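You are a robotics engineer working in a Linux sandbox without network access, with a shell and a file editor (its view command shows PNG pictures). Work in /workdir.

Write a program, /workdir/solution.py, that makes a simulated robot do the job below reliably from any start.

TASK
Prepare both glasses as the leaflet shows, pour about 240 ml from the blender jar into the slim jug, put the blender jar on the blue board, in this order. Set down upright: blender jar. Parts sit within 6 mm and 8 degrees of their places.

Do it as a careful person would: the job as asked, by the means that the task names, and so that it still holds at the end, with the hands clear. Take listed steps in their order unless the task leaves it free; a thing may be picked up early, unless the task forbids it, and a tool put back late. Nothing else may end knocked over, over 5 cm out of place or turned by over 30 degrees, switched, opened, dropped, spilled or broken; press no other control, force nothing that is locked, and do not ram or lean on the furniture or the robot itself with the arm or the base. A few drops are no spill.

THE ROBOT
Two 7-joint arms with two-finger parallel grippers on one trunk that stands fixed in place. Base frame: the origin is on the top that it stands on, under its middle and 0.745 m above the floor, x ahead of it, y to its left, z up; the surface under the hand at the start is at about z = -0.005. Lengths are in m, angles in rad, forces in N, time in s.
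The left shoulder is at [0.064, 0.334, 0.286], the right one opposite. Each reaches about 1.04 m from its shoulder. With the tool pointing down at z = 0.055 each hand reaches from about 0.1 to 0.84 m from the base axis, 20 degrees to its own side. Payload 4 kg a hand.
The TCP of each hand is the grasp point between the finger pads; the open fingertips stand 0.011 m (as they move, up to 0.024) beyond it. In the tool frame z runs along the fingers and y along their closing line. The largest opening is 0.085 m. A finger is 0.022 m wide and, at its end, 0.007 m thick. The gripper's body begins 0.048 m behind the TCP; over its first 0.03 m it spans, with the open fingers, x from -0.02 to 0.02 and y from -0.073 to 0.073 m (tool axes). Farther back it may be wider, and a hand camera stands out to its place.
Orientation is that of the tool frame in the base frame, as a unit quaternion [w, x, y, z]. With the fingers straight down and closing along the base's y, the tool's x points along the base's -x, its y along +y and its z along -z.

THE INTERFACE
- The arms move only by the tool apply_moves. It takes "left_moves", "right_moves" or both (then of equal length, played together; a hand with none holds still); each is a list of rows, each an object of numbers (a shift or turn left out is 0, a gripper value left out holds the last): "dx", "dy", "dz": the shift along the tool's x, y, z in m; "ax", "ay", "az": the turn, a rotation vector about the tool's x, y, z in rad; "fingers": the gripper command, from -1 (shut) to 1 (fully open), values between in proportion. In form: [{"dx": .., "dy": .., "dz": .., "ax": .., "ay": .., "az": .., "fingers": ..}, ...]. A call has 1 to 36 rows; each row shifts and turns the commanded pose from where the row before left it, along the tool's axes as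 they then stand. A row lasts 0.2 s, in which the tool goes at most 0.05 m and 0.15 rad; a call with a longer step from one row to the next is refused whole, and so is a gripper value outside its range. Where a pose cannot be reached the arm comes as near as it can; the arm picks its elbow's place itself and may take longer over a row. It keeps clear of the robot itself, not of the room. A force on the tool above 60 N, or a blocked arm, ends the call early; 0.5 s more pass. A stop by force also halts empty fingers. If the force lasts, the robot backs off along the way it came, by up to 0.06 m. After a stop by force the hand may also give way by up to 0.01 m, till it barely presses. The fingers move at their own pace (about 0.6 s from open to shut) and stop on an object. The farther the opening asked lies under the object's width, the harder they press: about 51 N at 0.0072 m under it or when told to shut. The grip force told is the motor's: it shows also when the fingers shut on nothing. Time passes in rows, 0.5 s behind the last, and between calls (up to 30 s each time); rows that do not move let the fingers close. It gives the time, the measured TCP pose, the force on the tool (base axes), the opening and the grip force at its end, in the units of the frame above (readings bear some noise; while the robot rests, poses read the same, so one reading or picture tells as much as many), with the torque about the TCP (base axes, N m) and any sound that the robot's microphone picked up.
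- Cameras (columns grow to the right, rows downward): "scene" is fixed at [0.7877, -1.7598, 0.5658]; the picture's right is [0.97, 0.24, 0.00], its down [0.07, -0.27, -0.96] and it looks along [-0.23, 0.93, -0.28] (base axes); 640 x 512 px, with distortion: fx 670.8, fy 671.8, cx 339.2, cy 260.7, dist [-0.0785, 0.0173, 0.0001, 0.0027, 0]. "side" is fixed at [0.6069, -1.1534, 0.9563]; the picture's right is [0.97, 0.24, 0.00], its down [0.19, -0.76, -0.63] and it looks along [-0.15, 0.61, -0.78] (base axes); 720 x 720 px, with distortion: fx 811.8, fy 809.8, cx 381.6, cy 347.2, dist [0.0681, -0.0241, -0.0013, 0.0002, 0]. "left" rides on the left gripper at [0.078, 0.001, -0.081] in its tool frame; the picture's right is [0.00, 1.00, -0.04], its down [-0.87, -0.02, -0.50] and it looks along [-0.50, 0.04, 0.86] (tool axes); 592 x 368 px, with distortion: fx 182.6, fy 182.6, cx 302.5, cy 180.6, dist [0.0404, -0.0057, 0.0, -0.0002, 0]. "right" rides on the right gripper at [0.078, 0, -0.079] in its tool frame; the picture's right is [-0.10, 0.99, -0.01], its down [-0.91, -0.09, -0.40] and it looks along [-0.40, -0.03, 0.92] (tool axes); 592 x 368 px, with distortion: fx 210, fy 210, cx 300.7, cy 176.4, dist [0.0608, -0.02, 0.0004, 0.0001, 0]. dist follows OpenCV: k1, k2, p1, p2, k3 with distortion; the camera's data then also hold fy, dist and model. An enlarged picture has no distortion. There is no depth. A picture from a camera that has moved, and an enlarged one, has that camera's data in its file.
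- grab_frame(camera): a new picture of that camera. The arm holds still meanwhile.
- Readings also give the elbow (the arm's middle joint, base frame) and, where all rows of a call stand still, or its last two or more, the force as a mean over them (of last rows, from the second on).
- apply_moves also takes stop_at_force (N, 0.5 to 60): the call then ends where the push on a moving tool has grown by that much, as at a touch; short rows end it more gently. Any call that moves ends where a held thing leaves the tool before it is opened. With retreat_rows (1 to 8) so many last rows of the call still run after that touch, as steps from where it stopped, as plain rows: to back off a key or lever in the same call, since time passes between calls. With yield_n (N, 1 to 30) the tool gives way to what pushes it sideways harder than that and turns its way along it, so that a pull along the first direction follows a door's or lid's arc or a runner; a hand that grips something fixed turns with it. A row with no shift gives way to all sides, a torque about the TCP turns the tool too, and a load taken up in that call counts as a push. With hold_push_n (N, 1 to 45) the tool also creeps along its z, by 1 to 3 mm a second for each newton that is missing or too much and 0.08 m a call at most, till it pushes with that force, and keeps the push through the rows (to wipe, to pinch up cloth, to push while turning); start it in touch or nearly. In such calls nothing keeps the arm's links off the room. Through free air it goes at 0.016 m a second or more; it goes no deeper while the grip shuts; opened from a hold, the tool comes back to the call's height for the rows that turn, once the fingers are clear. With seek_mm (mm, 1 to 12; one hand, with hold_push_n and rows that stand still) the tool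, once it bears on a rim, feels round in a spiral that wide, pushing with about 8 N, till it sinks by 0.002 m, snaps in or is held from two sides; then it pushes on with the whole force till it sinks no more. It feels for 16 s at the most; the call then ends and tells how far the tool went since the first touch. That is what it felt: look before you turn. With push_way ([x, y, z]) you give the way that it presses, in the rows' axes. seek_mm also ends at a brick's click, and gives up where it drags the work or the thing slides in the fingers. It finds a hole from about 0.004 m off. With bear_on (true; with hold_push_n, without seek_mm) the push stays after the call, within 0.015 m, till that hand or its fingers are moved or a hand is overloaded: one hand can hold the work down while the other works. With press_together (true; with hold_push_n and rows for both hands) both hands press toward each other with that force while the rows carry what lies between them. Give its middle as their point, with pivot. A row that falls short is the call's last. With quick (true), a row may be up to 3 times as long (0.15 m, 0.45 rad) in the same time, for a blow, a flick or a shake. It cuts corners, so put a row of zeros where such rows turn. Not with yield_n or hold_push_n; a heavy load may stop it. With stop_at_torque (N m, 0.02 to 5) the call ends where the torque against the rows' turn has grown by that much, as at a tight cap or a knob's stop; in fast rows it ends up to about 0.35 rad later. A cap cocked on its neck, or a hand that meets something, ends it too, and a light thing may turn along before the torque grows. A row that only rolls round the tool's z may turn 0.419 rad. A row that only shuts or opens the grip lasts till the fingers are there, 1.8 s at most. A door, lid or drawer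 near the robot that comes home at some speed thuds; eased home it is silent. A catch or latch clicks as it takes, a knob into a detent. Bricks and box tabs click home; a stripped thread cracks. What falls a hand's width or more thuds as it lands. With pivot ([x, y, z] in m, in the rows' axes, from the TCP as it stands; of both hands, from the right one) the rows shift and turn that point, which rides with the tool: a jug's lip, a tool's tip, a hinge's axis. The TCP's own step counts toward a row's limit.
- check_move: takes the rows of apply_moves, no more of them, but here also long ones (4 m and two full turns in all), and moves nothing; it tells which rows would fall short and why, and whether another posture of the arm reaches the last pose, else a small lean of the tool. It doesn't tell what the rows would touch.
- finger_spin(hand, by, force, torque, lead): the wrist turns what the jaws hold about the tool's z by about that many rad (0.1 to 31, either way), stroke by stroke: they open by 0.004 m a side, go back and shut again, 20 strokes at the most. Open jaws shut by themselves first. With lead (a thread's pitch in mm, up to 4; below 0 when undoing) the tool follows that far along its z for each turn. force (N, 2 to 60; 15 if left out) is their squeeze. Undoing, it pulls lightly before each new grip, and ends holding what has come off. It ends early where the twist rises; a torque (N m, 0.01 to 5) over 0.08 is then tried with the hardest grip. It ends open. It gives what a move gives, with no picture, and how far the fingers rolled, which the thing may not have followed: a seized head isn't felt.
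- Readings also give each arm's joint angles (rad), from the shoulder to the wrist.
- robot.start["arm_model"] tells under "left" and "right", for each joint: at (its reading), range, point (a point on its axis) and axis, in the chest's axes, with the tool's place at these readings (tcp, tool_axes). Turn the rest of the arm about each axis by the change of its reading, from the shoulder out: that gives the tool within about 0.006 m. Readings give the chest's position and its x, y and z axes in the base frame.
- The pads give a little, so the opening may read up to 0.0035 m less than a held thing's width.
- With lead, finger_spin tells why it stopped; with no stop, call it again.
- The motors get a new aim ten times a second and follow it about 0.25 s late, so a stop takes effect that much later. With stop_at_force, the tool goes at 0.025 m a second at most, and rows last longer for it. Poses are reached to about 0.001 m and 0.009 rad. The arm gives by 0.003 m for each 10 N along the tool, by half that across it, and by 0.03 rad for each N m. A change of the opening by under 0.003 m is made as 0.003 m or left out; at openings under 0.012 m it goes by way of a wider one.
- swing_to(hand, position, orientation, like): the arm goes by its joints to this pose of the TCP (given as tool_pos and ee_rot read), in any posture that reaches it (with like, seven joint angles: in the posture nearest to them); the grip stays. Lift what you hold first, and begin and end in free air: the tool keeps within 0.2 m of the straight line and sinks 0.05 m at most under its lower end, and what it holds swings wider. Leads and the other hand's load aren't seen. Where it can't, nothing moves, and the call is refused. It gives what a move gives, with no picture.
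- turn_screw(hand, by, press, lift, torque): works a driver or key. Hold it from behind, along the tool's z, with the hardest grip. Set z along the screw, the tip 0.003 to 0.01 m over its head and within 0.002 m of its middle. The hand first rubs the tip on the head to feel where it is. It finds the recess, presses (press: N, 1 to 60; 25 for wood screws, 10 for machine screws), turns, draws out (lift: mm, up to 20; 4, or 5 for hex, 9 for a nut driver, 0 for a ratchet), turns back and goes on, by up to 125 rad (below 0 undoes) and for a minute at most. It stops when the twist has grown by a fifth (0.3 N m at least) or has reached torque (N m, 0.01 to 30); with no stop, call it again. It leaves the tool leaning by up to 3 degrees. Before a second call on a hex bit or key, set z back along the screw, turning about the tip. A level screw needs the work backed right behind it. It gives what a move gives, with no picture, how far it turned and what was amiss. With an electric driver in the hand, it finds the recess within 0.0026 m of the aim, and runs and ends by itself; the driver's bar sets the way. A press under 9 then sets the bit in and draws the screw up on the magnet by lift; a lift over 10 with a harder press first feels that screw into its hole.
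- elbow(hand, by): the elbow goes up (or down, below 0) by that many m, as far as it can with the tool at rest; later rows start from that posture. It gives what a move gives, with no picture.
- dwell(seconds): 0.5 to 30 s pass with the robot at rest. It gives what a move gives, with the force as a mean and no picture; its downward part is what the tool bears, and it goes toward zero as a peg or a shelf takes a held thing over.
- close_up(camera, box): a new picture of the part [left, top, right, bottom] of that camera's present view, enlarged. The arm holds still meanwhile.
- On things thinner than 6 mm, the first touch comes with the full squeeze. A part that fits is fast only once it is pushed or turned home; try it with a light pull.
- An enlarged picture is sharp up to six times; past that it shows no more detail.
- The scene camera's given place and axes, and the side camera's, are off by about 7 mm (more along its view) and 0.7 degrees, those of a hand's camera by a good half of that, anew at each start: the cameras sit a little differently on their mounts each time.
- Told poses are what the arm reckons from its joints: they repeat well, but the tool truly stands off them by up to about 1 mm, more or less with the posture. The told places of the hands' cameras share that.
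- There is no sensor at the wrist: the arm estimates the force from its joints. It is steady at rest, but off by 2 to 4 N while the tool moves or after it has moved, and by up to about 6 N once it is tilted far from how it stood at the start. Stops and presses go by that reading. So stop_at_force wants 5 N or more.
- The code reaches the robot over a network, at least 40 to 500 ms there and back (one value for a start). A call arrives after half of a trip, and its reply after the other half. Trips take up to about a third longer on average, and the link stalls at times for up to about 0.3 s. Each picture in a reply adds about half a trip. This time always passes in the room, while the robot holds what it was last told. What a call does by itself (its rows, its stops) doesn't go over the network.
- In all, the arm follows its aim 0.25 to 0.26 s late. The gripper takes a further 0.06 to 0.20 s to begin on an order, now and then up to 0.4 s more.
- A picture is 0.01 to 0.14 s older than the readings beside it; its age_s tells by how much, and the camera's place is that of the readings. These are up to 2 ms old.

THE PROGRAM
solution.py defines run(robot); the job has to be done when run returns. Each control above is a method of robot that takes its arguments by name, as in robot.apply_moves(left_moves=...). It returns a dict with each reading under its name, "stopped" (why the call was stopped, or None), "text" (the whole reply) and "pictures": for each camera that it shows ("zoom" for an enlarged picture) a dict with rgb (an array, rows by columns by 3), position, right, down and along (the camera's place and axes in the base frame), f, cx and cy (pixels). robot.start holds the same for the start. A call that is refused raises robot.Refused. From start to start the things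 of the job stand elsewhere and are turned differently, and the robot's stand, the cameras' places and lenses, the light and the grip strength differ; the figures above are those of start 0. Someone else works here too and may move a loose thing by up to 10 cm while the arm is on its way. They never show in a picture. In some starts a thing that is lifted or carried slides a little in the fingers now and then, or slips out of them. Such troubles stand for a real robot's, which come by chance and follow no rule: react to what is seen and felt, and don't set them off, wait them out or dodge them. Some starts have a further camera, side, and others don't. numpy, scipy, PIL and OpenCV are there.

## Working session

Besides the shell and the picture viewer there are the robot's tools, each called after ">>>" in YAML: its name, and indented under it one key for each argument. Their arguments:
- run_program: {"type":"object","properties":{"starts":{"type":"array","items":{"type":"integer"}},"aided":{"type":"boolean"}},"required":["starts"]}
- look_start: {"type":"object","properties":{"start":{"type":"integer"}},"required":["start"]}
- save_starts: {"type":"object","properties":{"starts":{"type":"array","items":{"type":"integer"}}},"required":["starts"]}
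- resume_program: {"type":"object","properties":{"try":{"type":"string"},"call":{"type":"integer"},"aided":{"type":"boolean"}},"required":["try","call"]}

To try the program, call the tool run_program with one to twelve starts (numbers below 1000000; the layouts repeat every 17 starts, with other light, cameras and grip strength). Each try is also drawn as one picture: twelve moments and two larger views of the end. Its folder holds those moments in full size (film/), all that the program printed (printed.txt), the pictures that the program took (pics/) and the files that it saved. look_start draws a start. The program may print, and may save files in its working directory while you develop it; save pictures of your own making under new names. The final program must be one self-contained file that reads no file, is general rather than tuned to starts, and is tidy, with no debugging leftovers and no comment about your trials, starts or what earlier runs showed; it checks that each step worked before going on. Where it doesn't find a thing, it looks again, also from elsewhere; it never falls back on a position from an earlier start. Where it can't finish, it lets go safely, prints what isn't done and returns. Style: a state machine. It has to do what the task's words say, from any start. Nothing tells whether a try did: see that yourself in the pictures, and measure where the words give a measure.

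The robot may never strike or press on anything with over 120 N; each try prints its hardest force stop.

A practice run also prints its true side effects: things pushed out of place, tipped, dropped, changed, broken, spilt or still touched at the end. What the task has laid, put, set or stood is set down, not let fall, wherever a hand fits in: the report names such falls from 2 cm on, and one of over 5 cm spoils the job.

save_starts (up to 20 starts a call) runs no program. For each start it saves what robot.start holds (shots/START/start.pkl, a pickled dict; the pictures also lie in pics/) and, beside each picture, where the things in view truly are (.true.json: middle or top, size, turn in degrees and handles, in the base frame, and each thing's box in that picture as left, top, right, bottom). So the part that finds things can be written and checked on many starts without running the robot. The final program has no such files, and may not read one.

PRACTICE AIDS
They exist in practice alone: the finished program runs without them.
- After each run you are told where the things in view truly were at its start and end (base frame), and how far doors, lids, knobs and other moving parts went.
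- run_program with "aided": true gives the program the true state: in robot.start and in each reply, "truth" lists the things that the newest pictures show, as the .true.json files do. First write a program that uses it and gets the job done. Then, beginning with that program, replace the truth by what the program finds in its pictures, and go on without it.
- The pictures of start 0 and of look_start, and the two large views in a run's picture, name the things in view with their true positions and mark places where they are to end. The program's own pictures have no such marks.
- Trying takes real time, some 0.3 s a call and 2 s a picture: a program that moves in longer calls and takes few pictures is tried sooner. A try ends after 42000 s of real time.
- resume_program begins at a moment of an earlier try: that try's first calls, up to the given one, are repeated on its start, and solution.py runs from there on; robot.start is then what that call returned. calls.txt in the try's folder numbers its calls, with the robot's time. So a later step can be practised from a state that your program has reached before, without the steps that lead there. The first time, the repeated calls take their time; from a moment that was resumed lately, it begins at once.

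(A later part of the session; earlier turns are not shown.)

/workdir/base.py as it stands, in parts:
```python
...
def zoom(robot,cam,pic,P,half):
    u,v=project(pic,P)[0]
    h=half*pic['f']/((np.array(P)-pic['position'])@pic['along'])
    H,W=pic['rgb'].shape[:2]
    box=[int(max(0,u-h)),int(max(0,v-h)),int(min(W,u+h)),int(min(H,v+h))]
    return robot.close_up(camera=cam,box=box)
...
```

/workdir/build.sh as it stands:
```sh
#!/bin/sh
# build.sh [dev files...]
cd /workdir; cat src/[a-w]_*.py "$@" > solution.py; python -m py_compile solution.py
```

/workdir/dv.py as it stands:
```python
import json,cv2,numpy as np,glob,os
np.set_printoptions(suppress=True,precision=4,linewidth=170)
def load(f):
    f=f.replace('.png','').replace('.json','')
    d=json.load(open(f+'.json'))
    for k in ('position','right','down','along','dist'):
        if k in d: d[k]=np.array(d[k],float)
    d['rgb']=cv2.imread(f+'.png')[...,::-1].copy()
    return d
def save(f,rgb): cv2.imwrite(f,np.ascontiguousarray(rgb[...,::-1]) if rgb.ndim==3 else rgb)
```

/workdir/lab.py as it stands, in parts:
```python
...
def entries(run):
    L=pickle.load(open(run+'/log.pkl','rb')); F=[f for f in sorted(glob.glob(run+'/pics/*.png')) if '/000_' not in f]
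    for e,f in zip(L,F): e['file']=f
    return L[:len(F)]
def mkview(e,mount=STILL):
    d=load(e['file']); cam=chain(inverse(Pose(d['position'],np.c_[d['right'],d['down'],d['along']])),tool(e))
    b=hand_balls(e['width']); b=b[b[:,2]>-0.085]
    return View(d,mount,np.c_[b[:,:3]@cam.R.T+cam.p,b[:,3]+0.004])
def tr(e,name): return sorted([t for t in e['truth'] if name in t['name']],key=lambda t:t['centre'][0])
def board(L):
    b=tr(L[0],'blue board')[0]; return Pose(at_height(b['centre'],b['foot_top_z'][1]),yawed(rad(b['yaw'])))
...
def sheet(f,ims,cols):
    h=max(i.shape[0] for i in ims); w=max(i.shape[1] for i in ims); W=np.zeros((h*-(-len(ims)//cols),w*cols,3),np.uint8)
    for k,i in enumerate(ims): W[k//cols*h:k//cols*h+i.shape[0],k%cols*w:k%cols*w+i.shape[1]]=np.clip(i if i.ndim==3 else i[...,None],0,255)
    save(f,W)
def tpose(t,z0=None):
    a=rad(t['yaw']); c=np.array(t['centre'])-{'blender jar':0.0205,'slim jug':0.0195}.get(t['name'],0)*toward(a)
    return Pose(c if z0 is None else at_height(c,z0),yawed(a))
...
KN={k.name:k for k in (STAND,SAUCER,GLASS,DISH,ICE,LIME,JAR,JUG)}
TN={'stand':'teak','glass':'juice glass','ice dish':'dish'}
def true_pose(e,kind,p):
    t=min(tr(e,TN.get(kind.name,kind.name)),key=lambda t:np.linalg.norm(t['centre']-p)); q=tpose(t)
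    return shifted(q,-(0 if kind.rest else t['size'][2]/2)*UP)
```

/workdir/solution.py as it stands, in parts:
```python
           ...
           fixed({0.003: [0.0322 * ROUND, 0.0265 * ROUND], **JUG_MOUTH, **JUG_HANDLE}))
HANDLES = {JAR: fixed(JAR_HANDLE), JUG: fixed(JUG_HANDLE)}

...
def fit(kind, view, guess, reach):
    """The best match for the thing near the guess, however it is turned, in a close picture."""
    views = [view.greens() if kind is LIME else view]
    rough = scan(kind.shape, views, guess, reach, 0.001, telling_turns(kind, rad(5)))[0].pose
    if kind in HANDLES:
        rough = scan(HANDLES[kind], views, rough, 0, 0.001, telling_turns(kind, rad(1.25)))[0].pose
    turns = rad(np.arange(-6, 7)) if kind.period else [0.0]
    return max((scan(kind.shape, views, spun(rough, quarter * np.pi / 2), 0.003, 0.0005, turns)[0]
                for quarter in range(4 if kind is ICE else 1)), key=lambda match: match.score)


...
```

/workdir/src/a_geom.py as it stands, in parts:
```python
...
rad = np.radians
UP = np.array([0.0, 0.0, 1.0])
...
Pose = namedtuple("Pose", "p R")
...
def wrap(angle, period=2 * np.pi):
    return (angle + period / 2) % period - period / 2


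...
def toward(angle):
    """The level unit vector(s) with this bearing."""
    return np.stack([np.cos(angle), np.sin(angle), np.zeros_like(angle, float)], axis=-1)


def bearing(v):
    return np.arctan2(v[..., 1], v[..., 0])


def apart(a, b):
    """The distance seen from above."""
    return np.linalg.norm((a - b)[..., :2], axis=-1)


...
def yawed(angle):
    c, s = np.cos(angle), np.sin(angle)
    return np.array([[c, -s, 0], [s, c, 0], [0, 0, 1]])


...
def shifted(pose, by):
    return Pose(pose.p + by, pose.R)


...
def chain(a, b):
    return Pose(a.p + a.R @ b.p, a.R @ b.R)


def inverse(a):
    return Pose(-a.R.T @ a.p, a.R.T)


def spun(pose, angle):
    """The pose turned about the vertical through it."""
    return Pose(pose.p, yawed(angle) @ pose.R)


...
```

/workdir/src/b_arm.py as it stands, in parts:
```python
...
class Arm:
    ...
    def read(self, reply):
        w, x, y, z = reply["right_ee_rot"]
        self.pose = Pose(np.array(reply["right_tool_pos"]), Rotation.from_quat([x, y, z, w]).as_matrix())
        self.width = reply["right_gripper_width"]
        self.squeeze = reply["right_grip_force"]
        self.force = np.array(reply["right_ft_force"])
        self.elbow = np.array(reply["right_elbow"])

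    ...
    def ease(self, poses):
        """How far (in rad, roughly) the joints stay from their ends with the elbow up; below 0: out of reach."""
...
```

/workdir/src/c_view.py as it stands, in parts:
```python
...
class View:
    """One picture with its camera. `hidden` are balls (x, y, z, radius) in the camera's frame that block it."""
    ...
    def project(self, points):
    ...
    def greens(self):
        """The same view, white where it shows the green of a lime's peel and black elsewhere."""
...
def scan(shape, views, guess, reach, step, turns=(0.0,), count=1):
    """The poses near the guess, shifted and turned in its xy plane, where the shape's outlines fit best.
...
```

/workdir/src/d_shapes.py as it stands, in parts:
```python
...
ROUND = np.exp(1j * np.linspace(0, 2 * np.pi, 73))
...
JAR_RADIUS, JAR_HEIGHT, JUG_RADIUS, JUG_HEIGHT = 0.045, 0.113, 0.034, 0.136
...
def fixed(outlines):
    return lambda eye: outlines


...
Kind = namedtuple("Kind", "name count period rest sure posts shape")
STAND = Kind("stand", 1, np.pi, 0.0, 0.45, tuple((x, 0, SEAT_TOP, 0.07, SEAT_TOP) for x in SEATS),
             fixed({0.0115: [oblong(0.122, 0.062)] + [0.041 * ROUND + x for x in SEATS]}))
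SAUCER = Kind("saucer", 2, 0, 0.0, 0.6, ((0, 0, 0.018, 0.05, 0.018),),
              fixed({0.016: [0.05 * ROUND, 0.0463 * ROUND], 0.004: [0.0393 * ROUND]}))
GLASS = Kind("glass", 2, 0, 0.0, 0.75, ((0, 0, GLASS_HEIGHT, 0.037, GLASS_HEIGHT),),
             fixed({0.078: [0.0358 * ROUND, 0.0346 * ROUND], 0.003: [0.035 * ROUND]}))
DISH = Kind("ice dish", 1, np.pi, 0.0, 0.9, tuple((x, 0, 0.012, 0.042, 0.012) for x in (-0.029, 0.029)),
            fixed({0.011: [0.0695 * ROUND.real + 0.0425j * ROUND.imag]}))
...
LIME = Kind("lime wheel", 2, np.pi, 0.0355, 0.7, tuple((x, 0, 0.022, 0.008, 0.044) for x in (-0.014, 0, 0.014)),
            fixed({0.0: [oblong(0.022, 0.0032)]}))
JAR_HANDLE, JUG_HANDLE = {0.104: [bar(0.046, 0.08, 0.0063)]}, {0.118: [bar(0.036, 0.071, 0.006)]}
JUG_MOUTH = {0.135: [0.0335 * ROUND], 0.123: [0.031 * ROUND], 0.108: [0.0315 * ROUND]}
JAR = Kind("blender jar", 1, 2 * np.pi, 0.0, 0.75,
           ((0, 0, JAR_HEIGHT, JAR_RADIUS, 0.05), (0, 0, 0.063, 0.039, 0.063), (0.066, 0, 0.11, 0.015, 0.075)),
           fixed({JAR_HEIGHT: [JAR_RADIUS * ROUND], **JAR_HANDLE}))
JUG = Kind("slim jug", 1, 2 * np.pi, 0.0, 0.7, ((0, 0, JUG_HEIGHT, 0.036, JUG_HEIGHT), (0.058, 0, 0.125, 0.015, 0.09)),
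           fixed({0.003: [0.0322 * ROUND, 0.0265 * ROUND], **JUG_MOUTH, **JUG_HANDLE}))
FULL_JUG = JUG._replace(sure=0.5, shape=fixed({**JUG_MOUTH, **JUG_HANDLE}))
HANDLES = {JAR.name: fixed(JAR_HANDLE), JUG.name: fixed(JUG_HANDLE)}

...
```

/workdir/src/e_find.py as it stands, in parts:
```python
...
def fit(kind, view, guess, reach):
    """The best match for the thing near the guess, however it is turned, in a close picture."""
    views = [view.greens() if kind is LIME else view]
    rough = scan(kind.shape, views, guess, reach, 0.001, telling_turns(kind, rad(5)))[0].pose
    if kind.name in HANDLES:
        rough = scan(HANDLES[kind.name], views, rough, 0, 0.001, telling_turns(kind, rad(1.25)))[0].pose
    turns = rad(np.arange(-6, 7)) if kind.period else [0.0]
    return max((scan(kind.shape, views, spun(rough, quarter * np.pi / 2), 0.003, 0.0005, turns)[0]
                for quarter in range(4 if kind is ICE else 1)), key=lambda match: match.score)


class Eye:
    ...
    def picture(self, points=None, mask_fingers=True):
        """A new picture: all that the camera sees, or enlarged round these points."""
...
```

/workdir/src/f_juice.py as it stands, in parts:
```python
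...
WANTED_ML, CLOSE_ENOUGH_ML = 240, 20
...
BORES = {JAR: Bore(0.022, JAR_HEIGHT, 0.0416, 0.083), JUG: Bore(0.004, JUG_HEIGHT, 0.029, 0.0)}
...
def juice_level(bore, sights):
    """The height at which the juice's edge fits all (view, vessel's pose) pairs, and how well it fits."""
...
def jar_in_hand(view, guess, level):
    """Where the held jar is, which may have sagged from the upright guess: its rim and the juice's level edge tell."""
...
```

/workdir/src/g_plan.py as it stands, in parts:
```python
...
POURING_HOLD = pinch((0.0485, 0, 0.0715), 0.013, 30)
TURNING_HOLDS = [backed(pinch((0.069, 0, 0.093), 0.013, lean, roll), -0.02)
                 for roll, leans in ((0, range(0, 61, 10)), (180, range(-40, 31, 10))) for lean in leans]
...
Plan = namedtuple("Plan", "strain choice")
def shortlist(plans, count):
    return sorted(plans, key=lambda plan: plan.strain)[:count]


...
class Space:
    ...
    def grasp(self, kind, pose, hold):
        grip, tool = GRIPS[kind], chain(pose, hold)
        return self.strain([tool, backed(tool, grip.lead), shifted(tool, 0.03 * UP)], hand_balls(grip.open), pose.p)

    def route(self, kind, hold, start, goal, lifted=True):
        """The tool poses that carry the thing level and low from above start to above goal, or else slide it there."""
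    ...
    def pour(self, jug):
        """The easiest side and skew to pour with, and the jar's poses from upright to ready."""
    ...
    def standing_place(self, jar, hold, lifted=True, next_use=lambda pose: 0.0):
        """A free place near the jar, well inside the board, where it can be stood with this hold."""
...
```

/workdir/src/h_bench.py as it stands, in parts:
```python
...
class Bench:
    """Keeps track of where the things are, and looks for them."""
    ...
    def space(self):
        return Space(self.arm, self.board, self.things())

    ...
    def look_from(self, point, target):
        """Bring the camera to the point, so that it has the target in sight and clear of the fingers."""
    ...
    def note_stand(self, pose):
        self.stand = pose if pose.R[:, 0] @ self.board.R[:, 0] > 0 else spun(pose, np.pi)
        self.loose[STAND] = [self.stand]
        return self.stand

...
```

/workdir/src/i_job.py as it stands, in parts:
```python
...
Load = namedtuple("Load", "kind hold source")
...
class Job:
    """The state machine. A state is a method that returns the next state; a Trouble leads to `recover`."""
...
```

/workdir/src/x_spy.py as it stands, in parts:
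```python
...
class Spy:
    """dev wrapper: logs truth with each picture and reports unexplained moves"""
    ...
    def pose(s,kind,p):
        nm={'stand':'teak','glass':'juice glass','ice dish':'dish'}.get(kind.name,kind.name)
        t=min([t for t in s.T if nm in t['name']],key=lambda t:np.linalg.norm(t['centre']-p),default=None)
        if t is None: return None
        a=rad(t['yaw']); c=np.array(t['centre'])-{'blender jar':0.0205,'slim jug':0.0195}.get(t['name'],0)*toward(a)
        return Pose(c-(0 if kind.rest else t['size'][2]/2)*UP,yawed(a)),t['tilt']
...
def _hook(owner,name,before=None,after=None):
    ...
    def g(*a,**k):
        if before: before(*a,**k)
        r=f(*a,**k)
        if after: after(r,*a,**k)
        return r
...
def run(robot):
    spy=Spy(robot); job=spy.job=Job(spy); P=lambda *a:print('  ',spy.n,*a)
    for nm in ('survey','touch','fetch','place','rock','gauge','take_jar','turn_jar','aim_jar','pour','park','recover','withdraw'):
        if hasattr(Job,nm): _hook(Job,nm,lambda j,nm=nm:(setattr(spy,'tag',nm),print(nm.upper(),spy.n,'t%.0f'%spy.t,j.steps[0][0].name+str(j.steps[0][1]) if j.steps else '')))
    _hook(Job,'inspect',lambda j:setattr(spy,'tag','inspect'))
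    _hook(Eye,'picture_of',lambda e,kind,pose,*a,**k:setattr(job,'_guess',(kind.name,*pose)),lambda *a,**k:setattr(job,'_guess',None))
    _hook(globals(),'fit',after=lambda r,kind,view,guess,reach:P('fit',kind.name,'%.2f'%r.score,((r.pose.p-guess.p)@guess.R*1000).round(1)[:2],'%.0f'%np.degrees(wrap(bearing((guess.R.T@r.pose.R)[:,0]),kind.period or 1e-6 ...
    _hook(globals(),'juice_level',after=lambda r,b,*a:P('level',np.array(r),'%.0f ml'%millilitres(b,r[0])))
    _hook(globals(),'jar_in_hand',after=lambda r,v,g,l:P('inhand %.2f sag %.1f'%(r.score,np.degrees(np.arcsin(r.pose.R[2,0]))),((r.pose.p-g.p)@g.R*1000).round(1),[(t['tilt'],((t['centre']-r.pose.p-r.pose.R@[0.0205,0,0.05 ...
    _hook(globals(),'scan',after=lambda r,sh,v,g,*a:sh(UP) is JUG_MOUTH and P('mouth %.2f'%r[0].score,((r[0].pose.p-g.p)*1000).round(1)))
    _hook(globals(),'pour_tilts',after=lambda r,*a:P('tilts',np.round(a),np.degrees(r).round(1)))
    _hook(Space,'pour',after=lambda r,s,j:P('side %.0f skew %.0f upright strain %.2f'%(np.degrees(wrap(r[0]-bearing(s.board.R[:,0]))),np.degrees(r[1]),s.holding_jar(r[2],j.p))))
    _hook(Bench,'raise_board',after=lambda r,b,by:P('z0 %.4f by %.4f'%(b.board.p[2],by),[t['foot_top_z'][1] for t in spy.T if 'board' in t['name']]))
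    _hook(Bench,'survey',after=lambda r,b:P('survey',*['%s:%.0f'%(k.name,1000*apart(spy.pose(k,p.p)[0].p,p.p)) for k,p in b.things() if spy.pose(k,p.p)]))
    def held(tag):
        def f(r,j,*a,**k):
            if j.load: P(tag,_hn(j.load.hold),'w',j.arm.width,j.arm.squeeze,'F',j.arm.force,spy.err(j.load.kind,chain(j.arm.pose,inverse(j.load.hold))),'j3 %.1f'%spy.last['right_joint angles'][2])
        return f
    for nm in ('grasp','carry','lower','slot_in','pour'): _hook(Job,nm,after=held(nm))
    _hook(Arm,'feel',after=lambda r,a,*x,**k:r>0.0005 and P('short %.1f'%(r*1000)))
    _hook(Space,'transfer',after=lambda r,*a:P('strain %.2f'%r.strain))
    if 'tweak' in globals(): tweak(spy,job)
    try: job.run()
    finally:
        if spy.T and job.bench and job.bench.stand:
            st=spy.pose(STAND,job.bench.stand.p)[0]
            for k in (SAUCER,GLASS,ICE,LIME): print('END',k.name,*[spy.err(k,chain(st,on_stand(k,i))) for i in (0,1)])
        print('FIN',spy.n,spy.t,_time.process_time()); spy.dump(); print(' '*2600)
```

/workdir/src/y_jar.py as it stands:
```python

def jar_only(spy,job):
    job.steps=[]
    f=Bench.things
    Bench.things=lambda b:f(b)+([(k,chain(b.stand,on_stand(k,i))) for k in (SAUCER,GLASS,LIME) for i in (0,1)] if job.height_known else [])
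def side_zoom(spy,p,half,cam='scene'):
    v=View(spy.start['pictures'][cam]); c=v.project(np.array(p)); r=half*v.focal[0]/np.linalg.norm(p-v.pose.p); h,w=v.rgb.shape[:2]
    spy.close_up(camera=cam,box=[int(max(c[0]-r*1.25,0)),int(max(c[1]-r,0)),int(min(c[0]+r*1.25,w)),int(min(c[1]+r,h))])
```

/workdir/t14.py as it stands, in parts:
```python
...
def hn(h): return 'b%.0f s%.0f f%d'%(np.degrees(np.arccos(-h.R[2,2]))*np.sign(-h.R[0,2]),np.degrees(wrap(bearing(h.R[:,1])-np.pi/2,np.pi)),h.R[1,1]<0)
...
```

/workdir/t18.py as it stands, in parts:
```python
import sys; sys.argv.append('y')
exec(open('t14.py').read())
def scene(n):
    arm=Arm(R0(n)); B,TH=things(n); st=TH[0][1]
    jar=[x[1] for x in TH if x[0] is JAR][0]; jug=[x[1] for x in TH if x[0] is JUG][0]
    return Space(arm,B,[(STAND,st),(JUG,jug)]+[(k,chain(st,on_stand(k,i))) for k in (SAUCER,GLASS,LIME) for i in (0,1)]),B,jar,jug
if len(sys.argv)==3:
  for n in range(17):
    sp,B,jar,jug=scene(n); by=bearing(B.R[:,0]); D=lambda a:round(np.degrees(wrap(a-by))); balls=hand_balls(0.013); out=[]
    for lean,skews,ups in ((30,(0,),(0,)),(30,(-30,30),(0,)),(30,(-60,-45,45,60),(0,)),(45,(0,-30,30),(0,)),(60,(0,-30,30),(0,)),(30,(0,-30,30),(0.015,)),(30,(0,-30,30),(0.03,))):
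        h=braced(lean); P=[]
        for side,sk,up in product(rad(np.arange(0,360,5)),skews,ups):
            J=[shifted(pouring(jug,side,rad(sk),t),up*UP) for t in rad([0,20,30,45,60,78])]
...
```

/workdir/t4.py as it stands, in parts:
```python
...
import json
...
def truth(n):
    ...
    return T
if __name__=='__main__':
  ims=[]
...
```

```bash
cd /workdir && python - <<'E'
s=open('src/d_shapes.py').read()
s=s.replace('JUG = Kind("slim jug", 1, 2 * np.pi, 0.0, 0.7,','JUG = Kind("slim jug", 1, 2 * np.pi, 0.0, 0.55,')
s=s.replace('FULL_JUG = JUG._replace(sure=0.5, shape=fixed({**JUG_MOUTH, **JUG_HANDLE}))\nHANDLES = {JAR.name: fixed(JAR_HANDLE), JUG.name: fixed(JUG_HANDLE)}','HANDLES = {JAR: fixed(JAR_HANDLE), JUG: fixed(JUG_HANDLE)}')
s=s.replace("{0.003: [0.0322 * ROUND, 0.0265 * ROUND], **JUG_MOUTH","{**JUG_MOUTH")
open('src/d_shapes.py','w').write(s)
s=open('src/e_find.py').read()
s=s.replace("if kind.name in HANDLES","if kind in HANDLES").replace("HANDLES[kind.name]","HANDLES[kind]")
open('src/e_find.py','w').write(s)
s=open('src/x_spy.py').read()
s=s.replace("spy=Spy(robot); job=spy.job=Job(spy);","spy=Spy(robot); globals().get('prepare',id)(spy); job=spy.job=Job(spy);")
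open('src/x_spy.py','w').write(s)
E
cat > mkresume.py <<'E'
# mkresume.py RUN  -> src/y_resume.py : state after assembly (virtual), from truth
from lab import *
import base64
run=sys.argv[1]; n=int(run.split('start')[1]); call=int(sys.argv[2]); L=entries(run); e=[e for e in L if e['n']<=call][-1]; B=board(L)
st=pickle.load(open(f'shots/{n}/start.pkl','rb')); S=true_pose(e,STAND,B.p); S=S if S.R[:,0]@B.R[:,0]>0 else spun(S,np.pi)
D=dict(arm_model=st['arm_model'],mount=e['mount'],board=tuple(B),stand=tuple(S),hold=e['hold'],loose={k.name:[tuple(true_pose(e,k,np.array(t['centre']))) for t in tr(e,TN.get(k.name,k.name))] for k in (JAR,JUG,GLASS,SAUCER,DISH)})
open('src/y_resume.py','w').write('''
import base64 as _b64
_D=_pickle.loads(_b64.b64decode(%r))
def prepare(spy):
    r=spy.r; spy.start=dict(r.dwell(seconds=0.5),arm_model=_D['arm_model'],pictures={c:r.grab_frame(camera=c)['pictures'][c] for c in ('scene','right')}); spy.n=%d+3
def restore(spy,job):
    job.eye.mount=Pose(*_D['mount']); b=job.bench=Bench(job.arm,job.eye,Pose(*_D['board'])); b.surveys=1; job.height_known=True
    b.loose={k:[Pose(*p) for p in _D['loose'][k.name]] for k in (JAR,JUG,GLASS,SAUCER,DISH)}; b.note_stand(Pose(*_D['stand']))
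'''%(base64.b64encode(pickle.dumps(D)),call))
E
python mkresume.py runs/022_start22 52
cat > src/y_pour2.py <<'E'

MOST_TROUBLES=1; CLOSE_ENOUGH_ML=70
def tweak(spy,job):
    jar_only(spy,job); restore(spy,job); b=job.bench; jug=b.loose[JUG][0]
    def survey():
        job.load=Load(JAR,POURING_HOLD,Pose(np.array([0.66,-0.665,b.board.p[2]]),yawed(rad(-140)))); b.loose[JAR]=[]; job.jar_level=0.09
        job.pour_plan=b.space().pour(jug); up=chain(job.arm.pose,inverse(POURING_HOLD))
        jar=jar_in_hand(job.eye.picture(mask_fingers=False),Pose(up.p,yawed(bearing(up.R[:,0]))),0.09)
        job.load=job.load._replace(hold=chain(inverse(jar.pose),job.arm.pose))
        return job.pour
    job.survey=survey
    _hook(Job,'withdraw',after=lambda r,j:(side_zoom(spy,jug.p+0.07*UP,0.085),b.look_from(jug.p+0.3*UP+0.04*b.board.R[:,0]-0.03*b.board.R[:,1],jug.p),j.eye.picture(jug.p+0.13*toward(rad(np.arange(0,360,30))))))
E
./build.sh src/x_spy.py src/y_jar.py src/y_resume.py src/y_pour2.py
```

```text
(no output)
```

>>> resume_program:
  try: "022_start22"
  call: 52
  aided: true

```text
start 22: the program ran to its end; ended at 220 s after 28 calls; force stops 0; side effects: none; picture: runs/023_start22/film.png
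truly, at the start (base frame, m): teak glass stand middle [0.465, -0.546, 0.014], turned -48.0 degrees; steel glass saucer middle [0.294, -0.595, 0.015], turned -19.0 degrees; juice glass middle [0.381, -0.36, 0.046], turned 39.0 degrees; big ice cube middle [0.39, -0.742, 0.025], turned -125.0 degrees; lime wheel middle [0.245, -0.355, 0.041], turned -138.0 degrees; steel glass saucer middle [0.234, -0.466, 0.015], turned 167.0 degrees; juice glass middle [0.562, -0.763, 0.046], turned -142.0 degrees; big ice cube middle [0.43, -0.692, 0.025], turned -27.0 degrees; lime wheel middle [0.286, -0.317, 0.041], turned -138.0 degrees; blender jar middle [0.681, -0.66, 0.063], turned -118.0 degrees; slim jug middle [0.594, -0.513, 0.074], turned -179.0 degrees; blue board middle [0.451, -0.56, 0.0], turned -48.0 degrees; basket middle [0.44, 0.071, 0.009], turned 132.0 degrees; napkin middle [0.283, -0.071, 0.009], its own corners [[0.299, -0.124, -0.005], [0.208, -0.08, 0.018], [0.227, -0.081, 0.008], [0.376, -0.075, -0.005]], 29% lying open; small steel cup middle [0.266, -0.336, 0.026], turned -48.0 degrees
truly, at the end (base frame, m): teak glass stand middle [0.465, -0.546, 0.014], turned -48.0 degrees; steel glass saucer middle [0.294, -0.595, 0.015], turned -19.0 degrees; juice glass middle [0.381, -0.36, 0.046], turned 39.0 degrees; big ice cube middle [0.39, -0.742, 0.025], turned -125.0 degrees; lime wheel middle [0.245, -0.355, 0.041], turned -138.0 degrees; steel glass saucer middle [0.234, -0.466, 0.015], turned 167.0 degrees; juice glass middle [0.562, -0.763, 0.046], turned -142.0 degrees; big ice cube middle [0.43, -0.692, 0.025], turned -27.0 degrees; lime wheel middle [0.286, -0.317, 0.041], turned -138.0 degrees; blender jar middle [0.642, -0.654, 0.063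], turned -139.0 degrees; slim jug middle [0.594, -0.513, 0.074], turned -179.0 degrees; blue board middle [0.451, -0.56, 0.0], turned -48.0 degrees; juice leaflet middle [0.669, -0.331, 0.127], turned -46.0 degrees; mango sweet middle [0.813, -0.585, 0.039], turned -46.0 degrees; oval ice dish middle [0.411, -0.723, 0.012], turned 60.0 degrees; mango sweet middle [0.866, -0.538, 0.039], turned 132.0 degrees
truly, parts that move: yellow sweet box inner wall turns from 90 (shut) to 0 (open) degrees: 0 at the start, 0 to 0 on the way, 0 at the end; yellow sweet box right front ear turns from 90 (shut) to 0 (open) degrees: -0 at the start, -0 to -0 on the way, -0 at the end
```

```bash
cd /workdir; for r in runs/023_*; do echo $r; grep -v -e '^ *$' -e ^END $r/printed.txt | cut -c1-210 | head -30; done
```

```text
runs/023_start22
   55 side -34 skew -10 upright strain 0.14
   56 inhand 1.52 sag 5.5 [ 8.8  0.4 -8.9] [(6, array([ 0.5, -0.2,  0.9]))]
POUR 56 t141 
   56 tilts [290. 240.] [23.5 31.  38.  40.4 42.7 44.9 47.1 49.1 51.  52.9 54.7 56.3 57.9 59.5 61.  62.5 64.  65.6 67.2 68.9 70.7 72.5 74.4 75.2 75.2 67.2 59.2 55.2]
   59 pour b36 s-0 f0 w 0.0125 67.1 F [ 2.1  1.8 -3.6] true[ 0.5 -1.   1.2] y-0 t1 j3 -0.6
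PARK 59 t161 
   61 carry b36 s-0 f0 w 0.0125 67.6 F [ 2.1  1.4 -5.1] true[ 0.1 -0.4  1.6] y-0 t1 j3 -0.6
   62 lower b36 s-0 f0 w 0.0125 67.6 F [ 0.7 -0.3 -0.1] true[ 0.9 -0.5  1.8] y-0 t1 j3 -0.6
GAUGE 64 t179 
   66 fit blender jar 1.04 [ 0.8 -1.7] 1 true[-0.3 -0.2  0.5] y0 t0
   68 fit blender jar 1.30 [0.5 0.5] 2 true[-0.8 -0.7  0.5] y-1 t0
   70 fit blender jar 1.24 [-0.2 -0.8] -3 true[-0.1  0.6  0.5] y3 t0
   70 level [0.0347 1.7362] 48 ml
   72 fit slim jug 0.81 [-0.2 -0.1] 1 true[0.2 0.1 0. ] y-1 t0
   74 fit slim jug 0.86 [ 1.1 -0.1] 2 true[-0.8  0.3  0. ] y-2 t0
   76 fit slim jug 0.99 [ 1.2 -0.9] -1 true[-0.9  1.   0. ] y1 t0
   76 level [0.0966 2.1956] 244 ml
WITHDRAW 76 t210 
Done; the jug holds about 244 ml.
FIN 80 219.8 16.318448812
```

```bash
cd /workdir
python - <<'E'
from lab import *
F=sorted(glob.glob('runs/023_start22/pics/*zoom.png')); print(F)
ims=[]
for f in F[-5:-3]+F[-2:]:
    im=load(f)['rgb']; s=min(800/im.shape[1],520/im.shape[0]); ims.append(cv2.resize(im,None,fx=s,fy=s))
sheet('tmp/a.png',ims,2)
E
```

```text
['runs/023_start22/pics/087_zoom.png', 'runs/023_start22/pics/090_zoom.png', 'runs/023_start22/pics/092_zoom.png', 'runs/023_start22/pics/095_zoom.png', 'runs/023_start22/pics/097_zoom.png', 'runs/023_start22/pics/100_zoom.png', 'runs/023_start22/pics/102_zoom.png', 'runs/023_start22/pics/104_zoom.png']
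```

View /workdir/tmp/a.png

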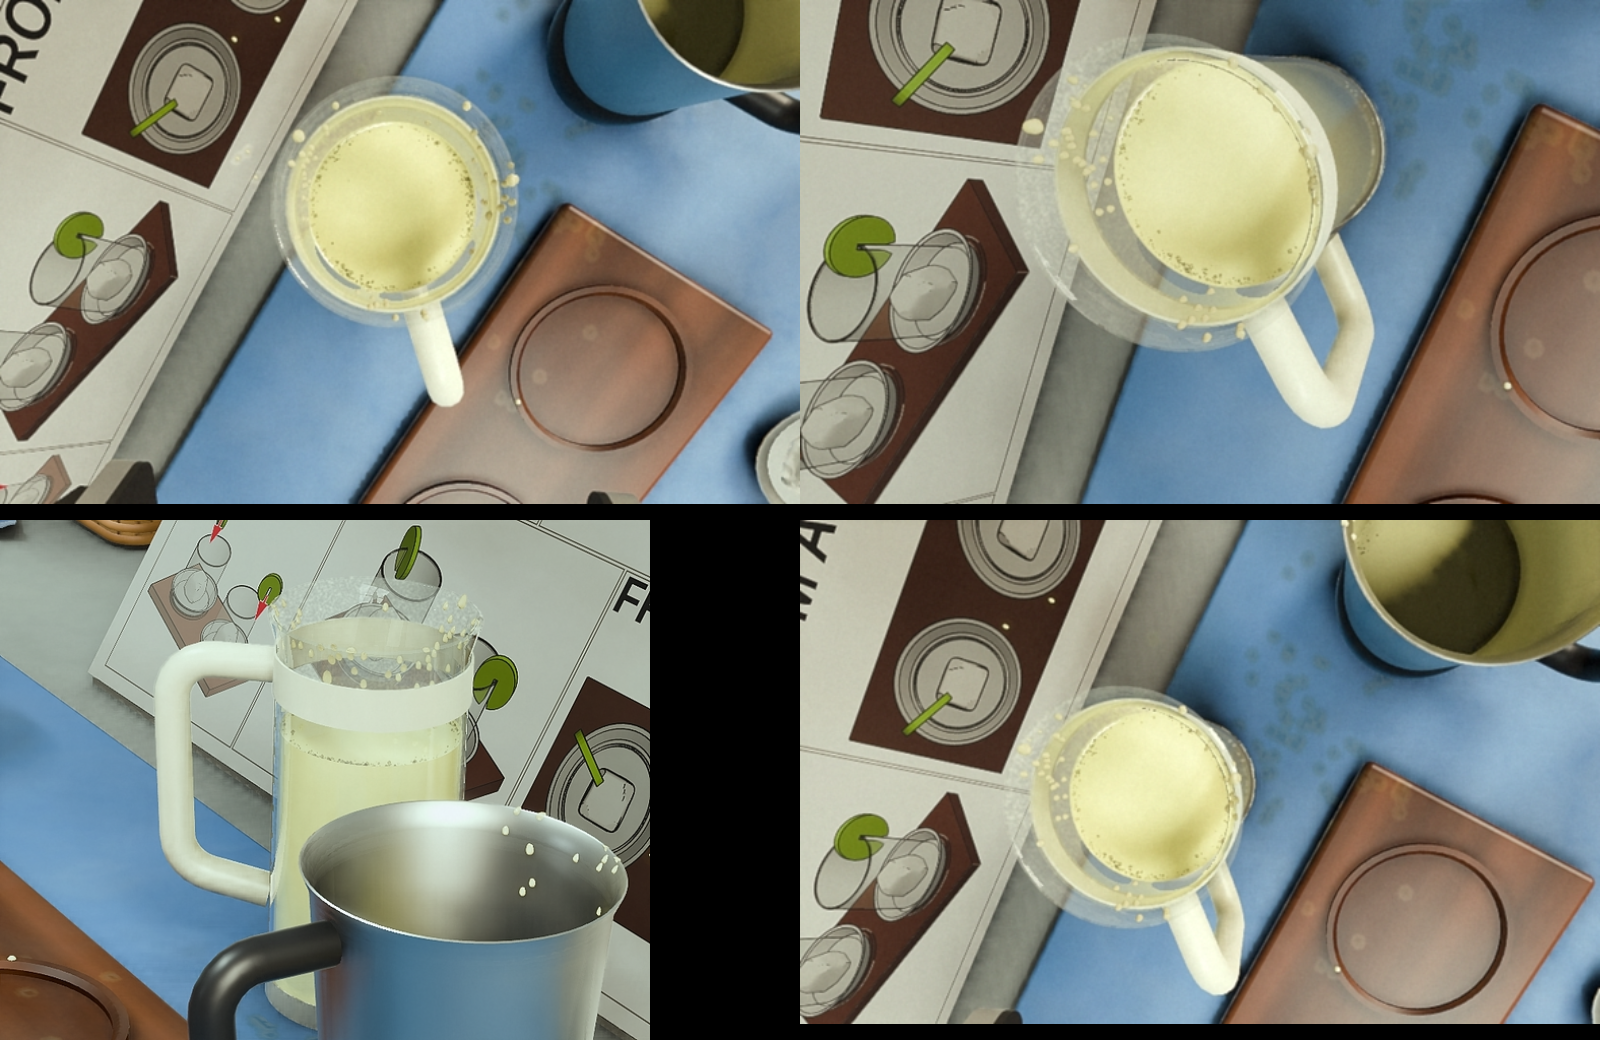

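```bash
cd /workdir && cat > t23.py <<'E'
from lab import *
np.set_printoptions(suppress=True,precision=1,linewidth=200)
R={}
for run in sorted(glob.glob('runs/02[012]_*')):
    for e in entries(run):
        if e['guess'] and not e['hold'] and e['pos'][2]<0.17:
            k=KN[e['guess'][0]]; g=Pose(*e['guess'][1:]); v=mkview(e,Pose(*e['mount'])); v=v.greens() if k is LIME else v
            m=scan(k.shape,[v],g,0.004,0.001)[0]
            f=[scan(k.shape,[v],shifted(g,d*toward(a)),0.004,0.001)[0].score for a in np.arange(0,6.2,0.8) for d in (0.015,0.03)]
            R.setdefault(k.name,[]).append('%.2f/%.2f(%.0f)'%(m.score,max(f),1000*apart(m.pose.p,g.p)))
for k in R: print(k,*R[k])
E
python t23.py
```

```text
saucer 0.88/0.33(3) 0.94/0.38(1) 0.96/0.33(2) 0.89/0.37(2) 0.92/0.30(1) 0.89/0.34(2) 0.91/0.36(1)
glass 0.95/0.22(3) 1.05/0.33(4) 0.92/0.35(2) 0.93/0.35(3) 0.91/0.40(3) 0.93/0.37(2) 0.85/0.23(2) 1.00/0.25(1) 0.82/0.39(1) 0.82/0.32(2) 0.99/0.35(2) 0.95/0.27(1) 1.05/0.37(2)
ice cube 0.65/0.33(1) 0.97/0.40(1) 0.77/0.43(2) 1.19/0.51(0) 1.21/0.32(1) 1.18/0.54(1)
lime wheel 0.82/0.88(2) 1.83/1.33(2) 0.98/1.14(3) 1.57/1.33(3) 0.77/1.09(2) 1.68/1.44(3)
blender jar 0.26/0.26(1) 1.31/0.36(1) 1.10/0.46(1) 0.36/0.25(1) 1.57/0.51(1) 1.70/0.44(1) 1.54/0.47(0) 1.28/0.36(1) 0.05/0.20(3) 0.44/0.27(0) 1.50/0.47(1) 1.62/0.46(1) 1.44/0.45(1) 1.46/0.45(1) 0.43/0.26(0) 1.66/0.46(1)
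```

```bash
cd /workdir && cat > t24.py <<'E'
import sys; sys.argv.append('z')
exec(open('t18.py').read())
h=POURING_HOLD
for n in (5,9,15,16):
    sp,B,jar,jug=scene(n); by=bearing(B.R[:,0]); D=lambda a:round(np.degrees(wrap(a-by))); print(n,D(bearing(jar.R[:,0])),((jar.p-B.p)@B.R*1000)[:2].round())
    for g,k in shortlist((Plan(sp.grasp(JAR,jar,k),k) for k in TURNING_HOLDS),6):
        s,q=sp.standing_place(jar,k,False,lambda p:2*sp.grasp(JAR,p,h)); r=sp.route(JAR,k,jar,q,False)
        print('   ',hn(k),'grasp %.2f total %.2f slide %.2f ease %.2f leave %.2f'%(g,s,r.strain,sp.arm.ease(r.choice),sp.grasp(JAR,q,k)),D(bearing(q.R[:,0])),((q.p-jar.p)@B.R*1000)[:2].round(),'then %.2f'%sp.grasp(JAR,q,h))
print(np.array(pickle.load(open('shots/0/start.pkl','rb'))['arm_model']['right']['range']))
E
python t24.py
```

```text
5 -70 [221. 123.]
    b-10 s0 f1 grasp 0.55 total 0.42 slide 0.30 ease 0.19 leave 0.05 -92 [-21. -48.] then 0.01
    b-20 s0 f1 grasp 0.56 total 0.48 slide 0.31 ease 0.19 leave 0.08 -92 [-21. -73.] then 0.01
    b0 s0 f1 grasp 0.73 total 0.44 slide 0.36 ease 0.16 leave 0.03 -92 [-21. -23.] then 0.01
    b0 s0 f0 grasp 0.73 total 0.44 slide 0.36 ease 0.16 leave 0.03 -92 [-21. -23.] then 0.01
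    b-30 s0 f1 grasp 0.76 total 0.60 slide 0.38 ease 0.16 leave 0.07 -92 [ -21. -123.] then 0.01
    b10 s0 f1 grasp 1.44 total 0.61 slide 0.54 ease 0.10 leave 0.02 -92 [-21. -23.] then 0.01
9 -47 [191. 135.]
    b-40 s0 f1 grasp 0.06 total 15.90 slide 0.30 ease 0.25 leave 0.40 -72 [-16. -35.] then 7.58
    b-30 s0 f1 grasp 0.11 total 1.68 slide 0.40 ease 0.20 leave 0.63 108 [   9. -135.] then 0.26
    b-20 s0 f1 grasp 0.40 total 1.03 slide 0.36 ease 0.20 leave 0.40 -92 [   9. -135.] then 0.06
    b-10 s0 f1 grasp 8.64 total 3.69 slide 3.38 ease -0.18 leave 0.15 -112 [   9. -135.] then 0.01
    b0 s0 f1 grasp 22.74 total 17.21 slide 17.03 ease -0.42 leave 0.05 -112 [  9. -85.] then 0.02
    b0 s0 f0 grasp 22.74 total 17.21 slide 17.03 ease -0.42 leave 0.05 -112 [  9. -85.] then 0.02
15 86 [209. 101.]
    b-40 s0 f1 grasp 0.09 total 3.06 slide 0.36 ease 0.18 leave 0.71 105 [  -9. -101.] then 0.95
    b-30 s0 f1 grasp 0.19 total 1.85 slide 0.26 ease 0.29 leave 0.24 -75 [-34. -26.] then 0.64
    b-20 s0 f1 grasp 0.93 total 1.43 slide 0.64 ease 0.09 leave 0.63 -95 [  -9. -101.] then 0.03
    b-10 s0 f1 grasp 12.44 total 10.57 slide 10.28 ease -0.35 leave 0.16 -115 [  -9. -101.] then 0.01
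    b0 s0 f0 grasp 34.13 total 26.03 slide 25.81 ease -0.49 leave 0.10 -115 [  16. -101.] then 0.01
    b0 s0 f1 grasp 40.38 total 32.26 slide 32.04 ease -0.49 leave 0.10 -115 [  16. -101.] then 0.01
16 -63 [207. 126.]
    b-40 s0 f1 grasp 0.47 total 2.54 slide 0.37 ease 0.17 leave 0.24 -74 [-32. -26.] then 0.94
    b-30 s0 f1 grasp 0.65 total 1.38 slide 0.50 ease 0.13 leave 0.38 106 [  -7. -126.] then 0.18
    b-20 s0 f1 grasp 1.54 total 1.28 slide 0.78 ease 0.04 leave 0.27 -94 [  -7. -126.] then 0.05
    b-10 s0 f1 grasp 9.02 total 3.58 slide 3.32 ease -0.18 leave 0.11 -114 [  -7. -126.] then 0.01
    b0 s0 f1 grasp 14.82 total 11.13 slide 10.97 ease -0.36 leave 0.03 -114 [  -7. -101.] then 0.01
    b0 s0 f0 grasp 14.82 total 11.13 slide 10.97 ease -0.36 leave 0.03 -114 [  -7. -101.] then 0.01
[[-3.0543  3.0543]
 [-2.1991  2.1991]
 [-3.0543  3.0543]
 [ 0.0349  2.5307]
 [-3.0543  3.0543]
 [-2.042   2.042 ]
 [-3.0543  3.0543]]
```

```bash
cd /workdir && cat > t25.py <<'E'
src=open('t4.py').read(); exec(src[:src.index("if __name__")])
ims=[]
for n in S:
    s=pickle.load(open(f'shots/{n}/start.pkl','rb')); T=truth(n); t=[t for t in T if t['name']=='blender jar']
    if not t: continue
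    q=shifted(tpose(t[0]),-0.0565*UP); v=View(s['pictures']['scene']); m=scan(fixed({JAR_HEIGHT:[JAR_RADIUS*ROUND]}),[v],q,0.07,0.002)[0]
    c=v.project(m.pose.p+JAR_HEIGHT*UP); k=v.focal[0]/np.linalg.norm(q.p-v.pose.p)*0.00055
    im=cv2.warpAffine(v.rgb,np.array([[k,0,c[0]-100*k],[0,k,c[1]-50*k]]),(200,100),flags=cv2.INTER_CUBIC|cv2.WARP_INVERSE_MAP); cv2.putText(im,str(n),(2,97),0,0.45,(255,0,0),1); ims.append(im)
    if 'side' in s['pictures']:
        v=View(s['pictures']['side']); m=scan(JAR.shape,[v],q,0.04,0.001)[0]; print(n,'%.2f'%m.score,'%.4f %.2f'%juice_level(BORES[JAR],[(v,m.pose)]),end=' | ')
sheet('tmp/a.png',ims,7)
E
python t25.py; sed -i 's/v=v.greens() if k is LIME else v/pass/; s/m=scan(k.shape,\[v\],g,0.004,0.001)\[0\]/m=fit(k,v,g,0.004)/; s/f=\[scan.*/f=[fit(k,v,shifted(g,0.025*toward(a)),0.004).score for a in (0.,2.,4.)]/; s/1000\*apart(m.pose.p,g.p)/10*misfit(k,m.pose,g)/' t23.py; echo; python t23.py
```

```text
0 1.46 0.0900 1.38 | 1 1.04 0.0901 1.26 | 2 1.05 0.0941 0.96 | 3 1.37 0.0908 1.04 | 4 1.20 0.0906 1.48 | 5 1.40 0.0909 1.35 | 6 1.11 0.0908 1.17 | 7 1.40 0.0900 1.51 | 8 1.16 0.0907 1.29 | 9 0.96 0.0906 0.77 | 10 1.28 0.0910 1.48 | 11 1.44 0.0904 1.35 | 12 0.75 0.0906 0.91 | 13 1.53 0.0900 1.68 | 14 1.18 0.0920 1.68 | 15 1.19 0.0898 1.00 | 16 1.35 0.0915 1.03 | 17 0.91 0.0910 1.27 | 18 1.17 0.0912 0.97 | 19 1.07 0.0900 1.19 | 20 1.13 0.0916 0.93 | 21 1.39 0.0899 1.70 | 22 1.11 0.0907 1.21 | 23 1.27 0.0900 1.38 | 24 1.05 0.0920 1.43 | 25 1.30 0.0902 1.09 | 26 0.98 0.0900 1.16 | 936 1.22 0.0916 0.97 | 1027 1.27 0.0905 1.28 | 2028 1.24 0.0907 1.38 | 9135 1.30 0.0905 1.49 | 30029 1.21 0.0910 1.40 | 40030 0.78 0.0900 1.17 | 81234 1.34 0.0909 1.17 | 500031 0.75 0.0881 0.75 | 600032 0.87 0.0912 1.24 | 700033 1.16 0.0930 1.16 | 
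saucer 0.97/0.16(4) 1.02/0.18(2) 0.99/0.22(3) 0.99/0.16(3) 1.21/0.11(2) 1.08/0.16(3) 1.07/0.19(1)
glass 0.82/0.08(3) 0.86/0.09(5) 0.94/0.25(3) 0.93/0.24(4) 0.94/0.22(4) 0.96/0.24(3) 0.84/0.07(2) 1.00/0.09(2) 0.86/0.25(1) 0.87/0.20(1) 0.82/0.09(1) 0.91/0.10(1) 0.87/0.22(2)
ice cube 0.77/0.27(2) 0.98/0.42(1) 0.79/0.50(3) 1.09/0.30(1) 1.20/0.26(2) 1.07/0.38(2)
lime wheel 1.21/0.73(8) 1.67/1.07(4) 1.19/1.25(9) 1.55/0.77(5) 0.95/1.18(8) 1.49/0.86(8)
blender jar 0.28/0.26(5) 1.29/0.28(2) 1.16/0.22(2) 0.41/0.24(2) 1.54/0.35(2) 1.58/0.33(2) 1.50/0.28(1) 1.26/0.26(1) 0.13/0.15(83) 0.39/0.18(0) 1.19/0.46(1) 1.39/0.33(1) 1.23/0.28(2) 1.25/0.20(2) 0.39/0.18(1) 1.60/0.39(1)
```

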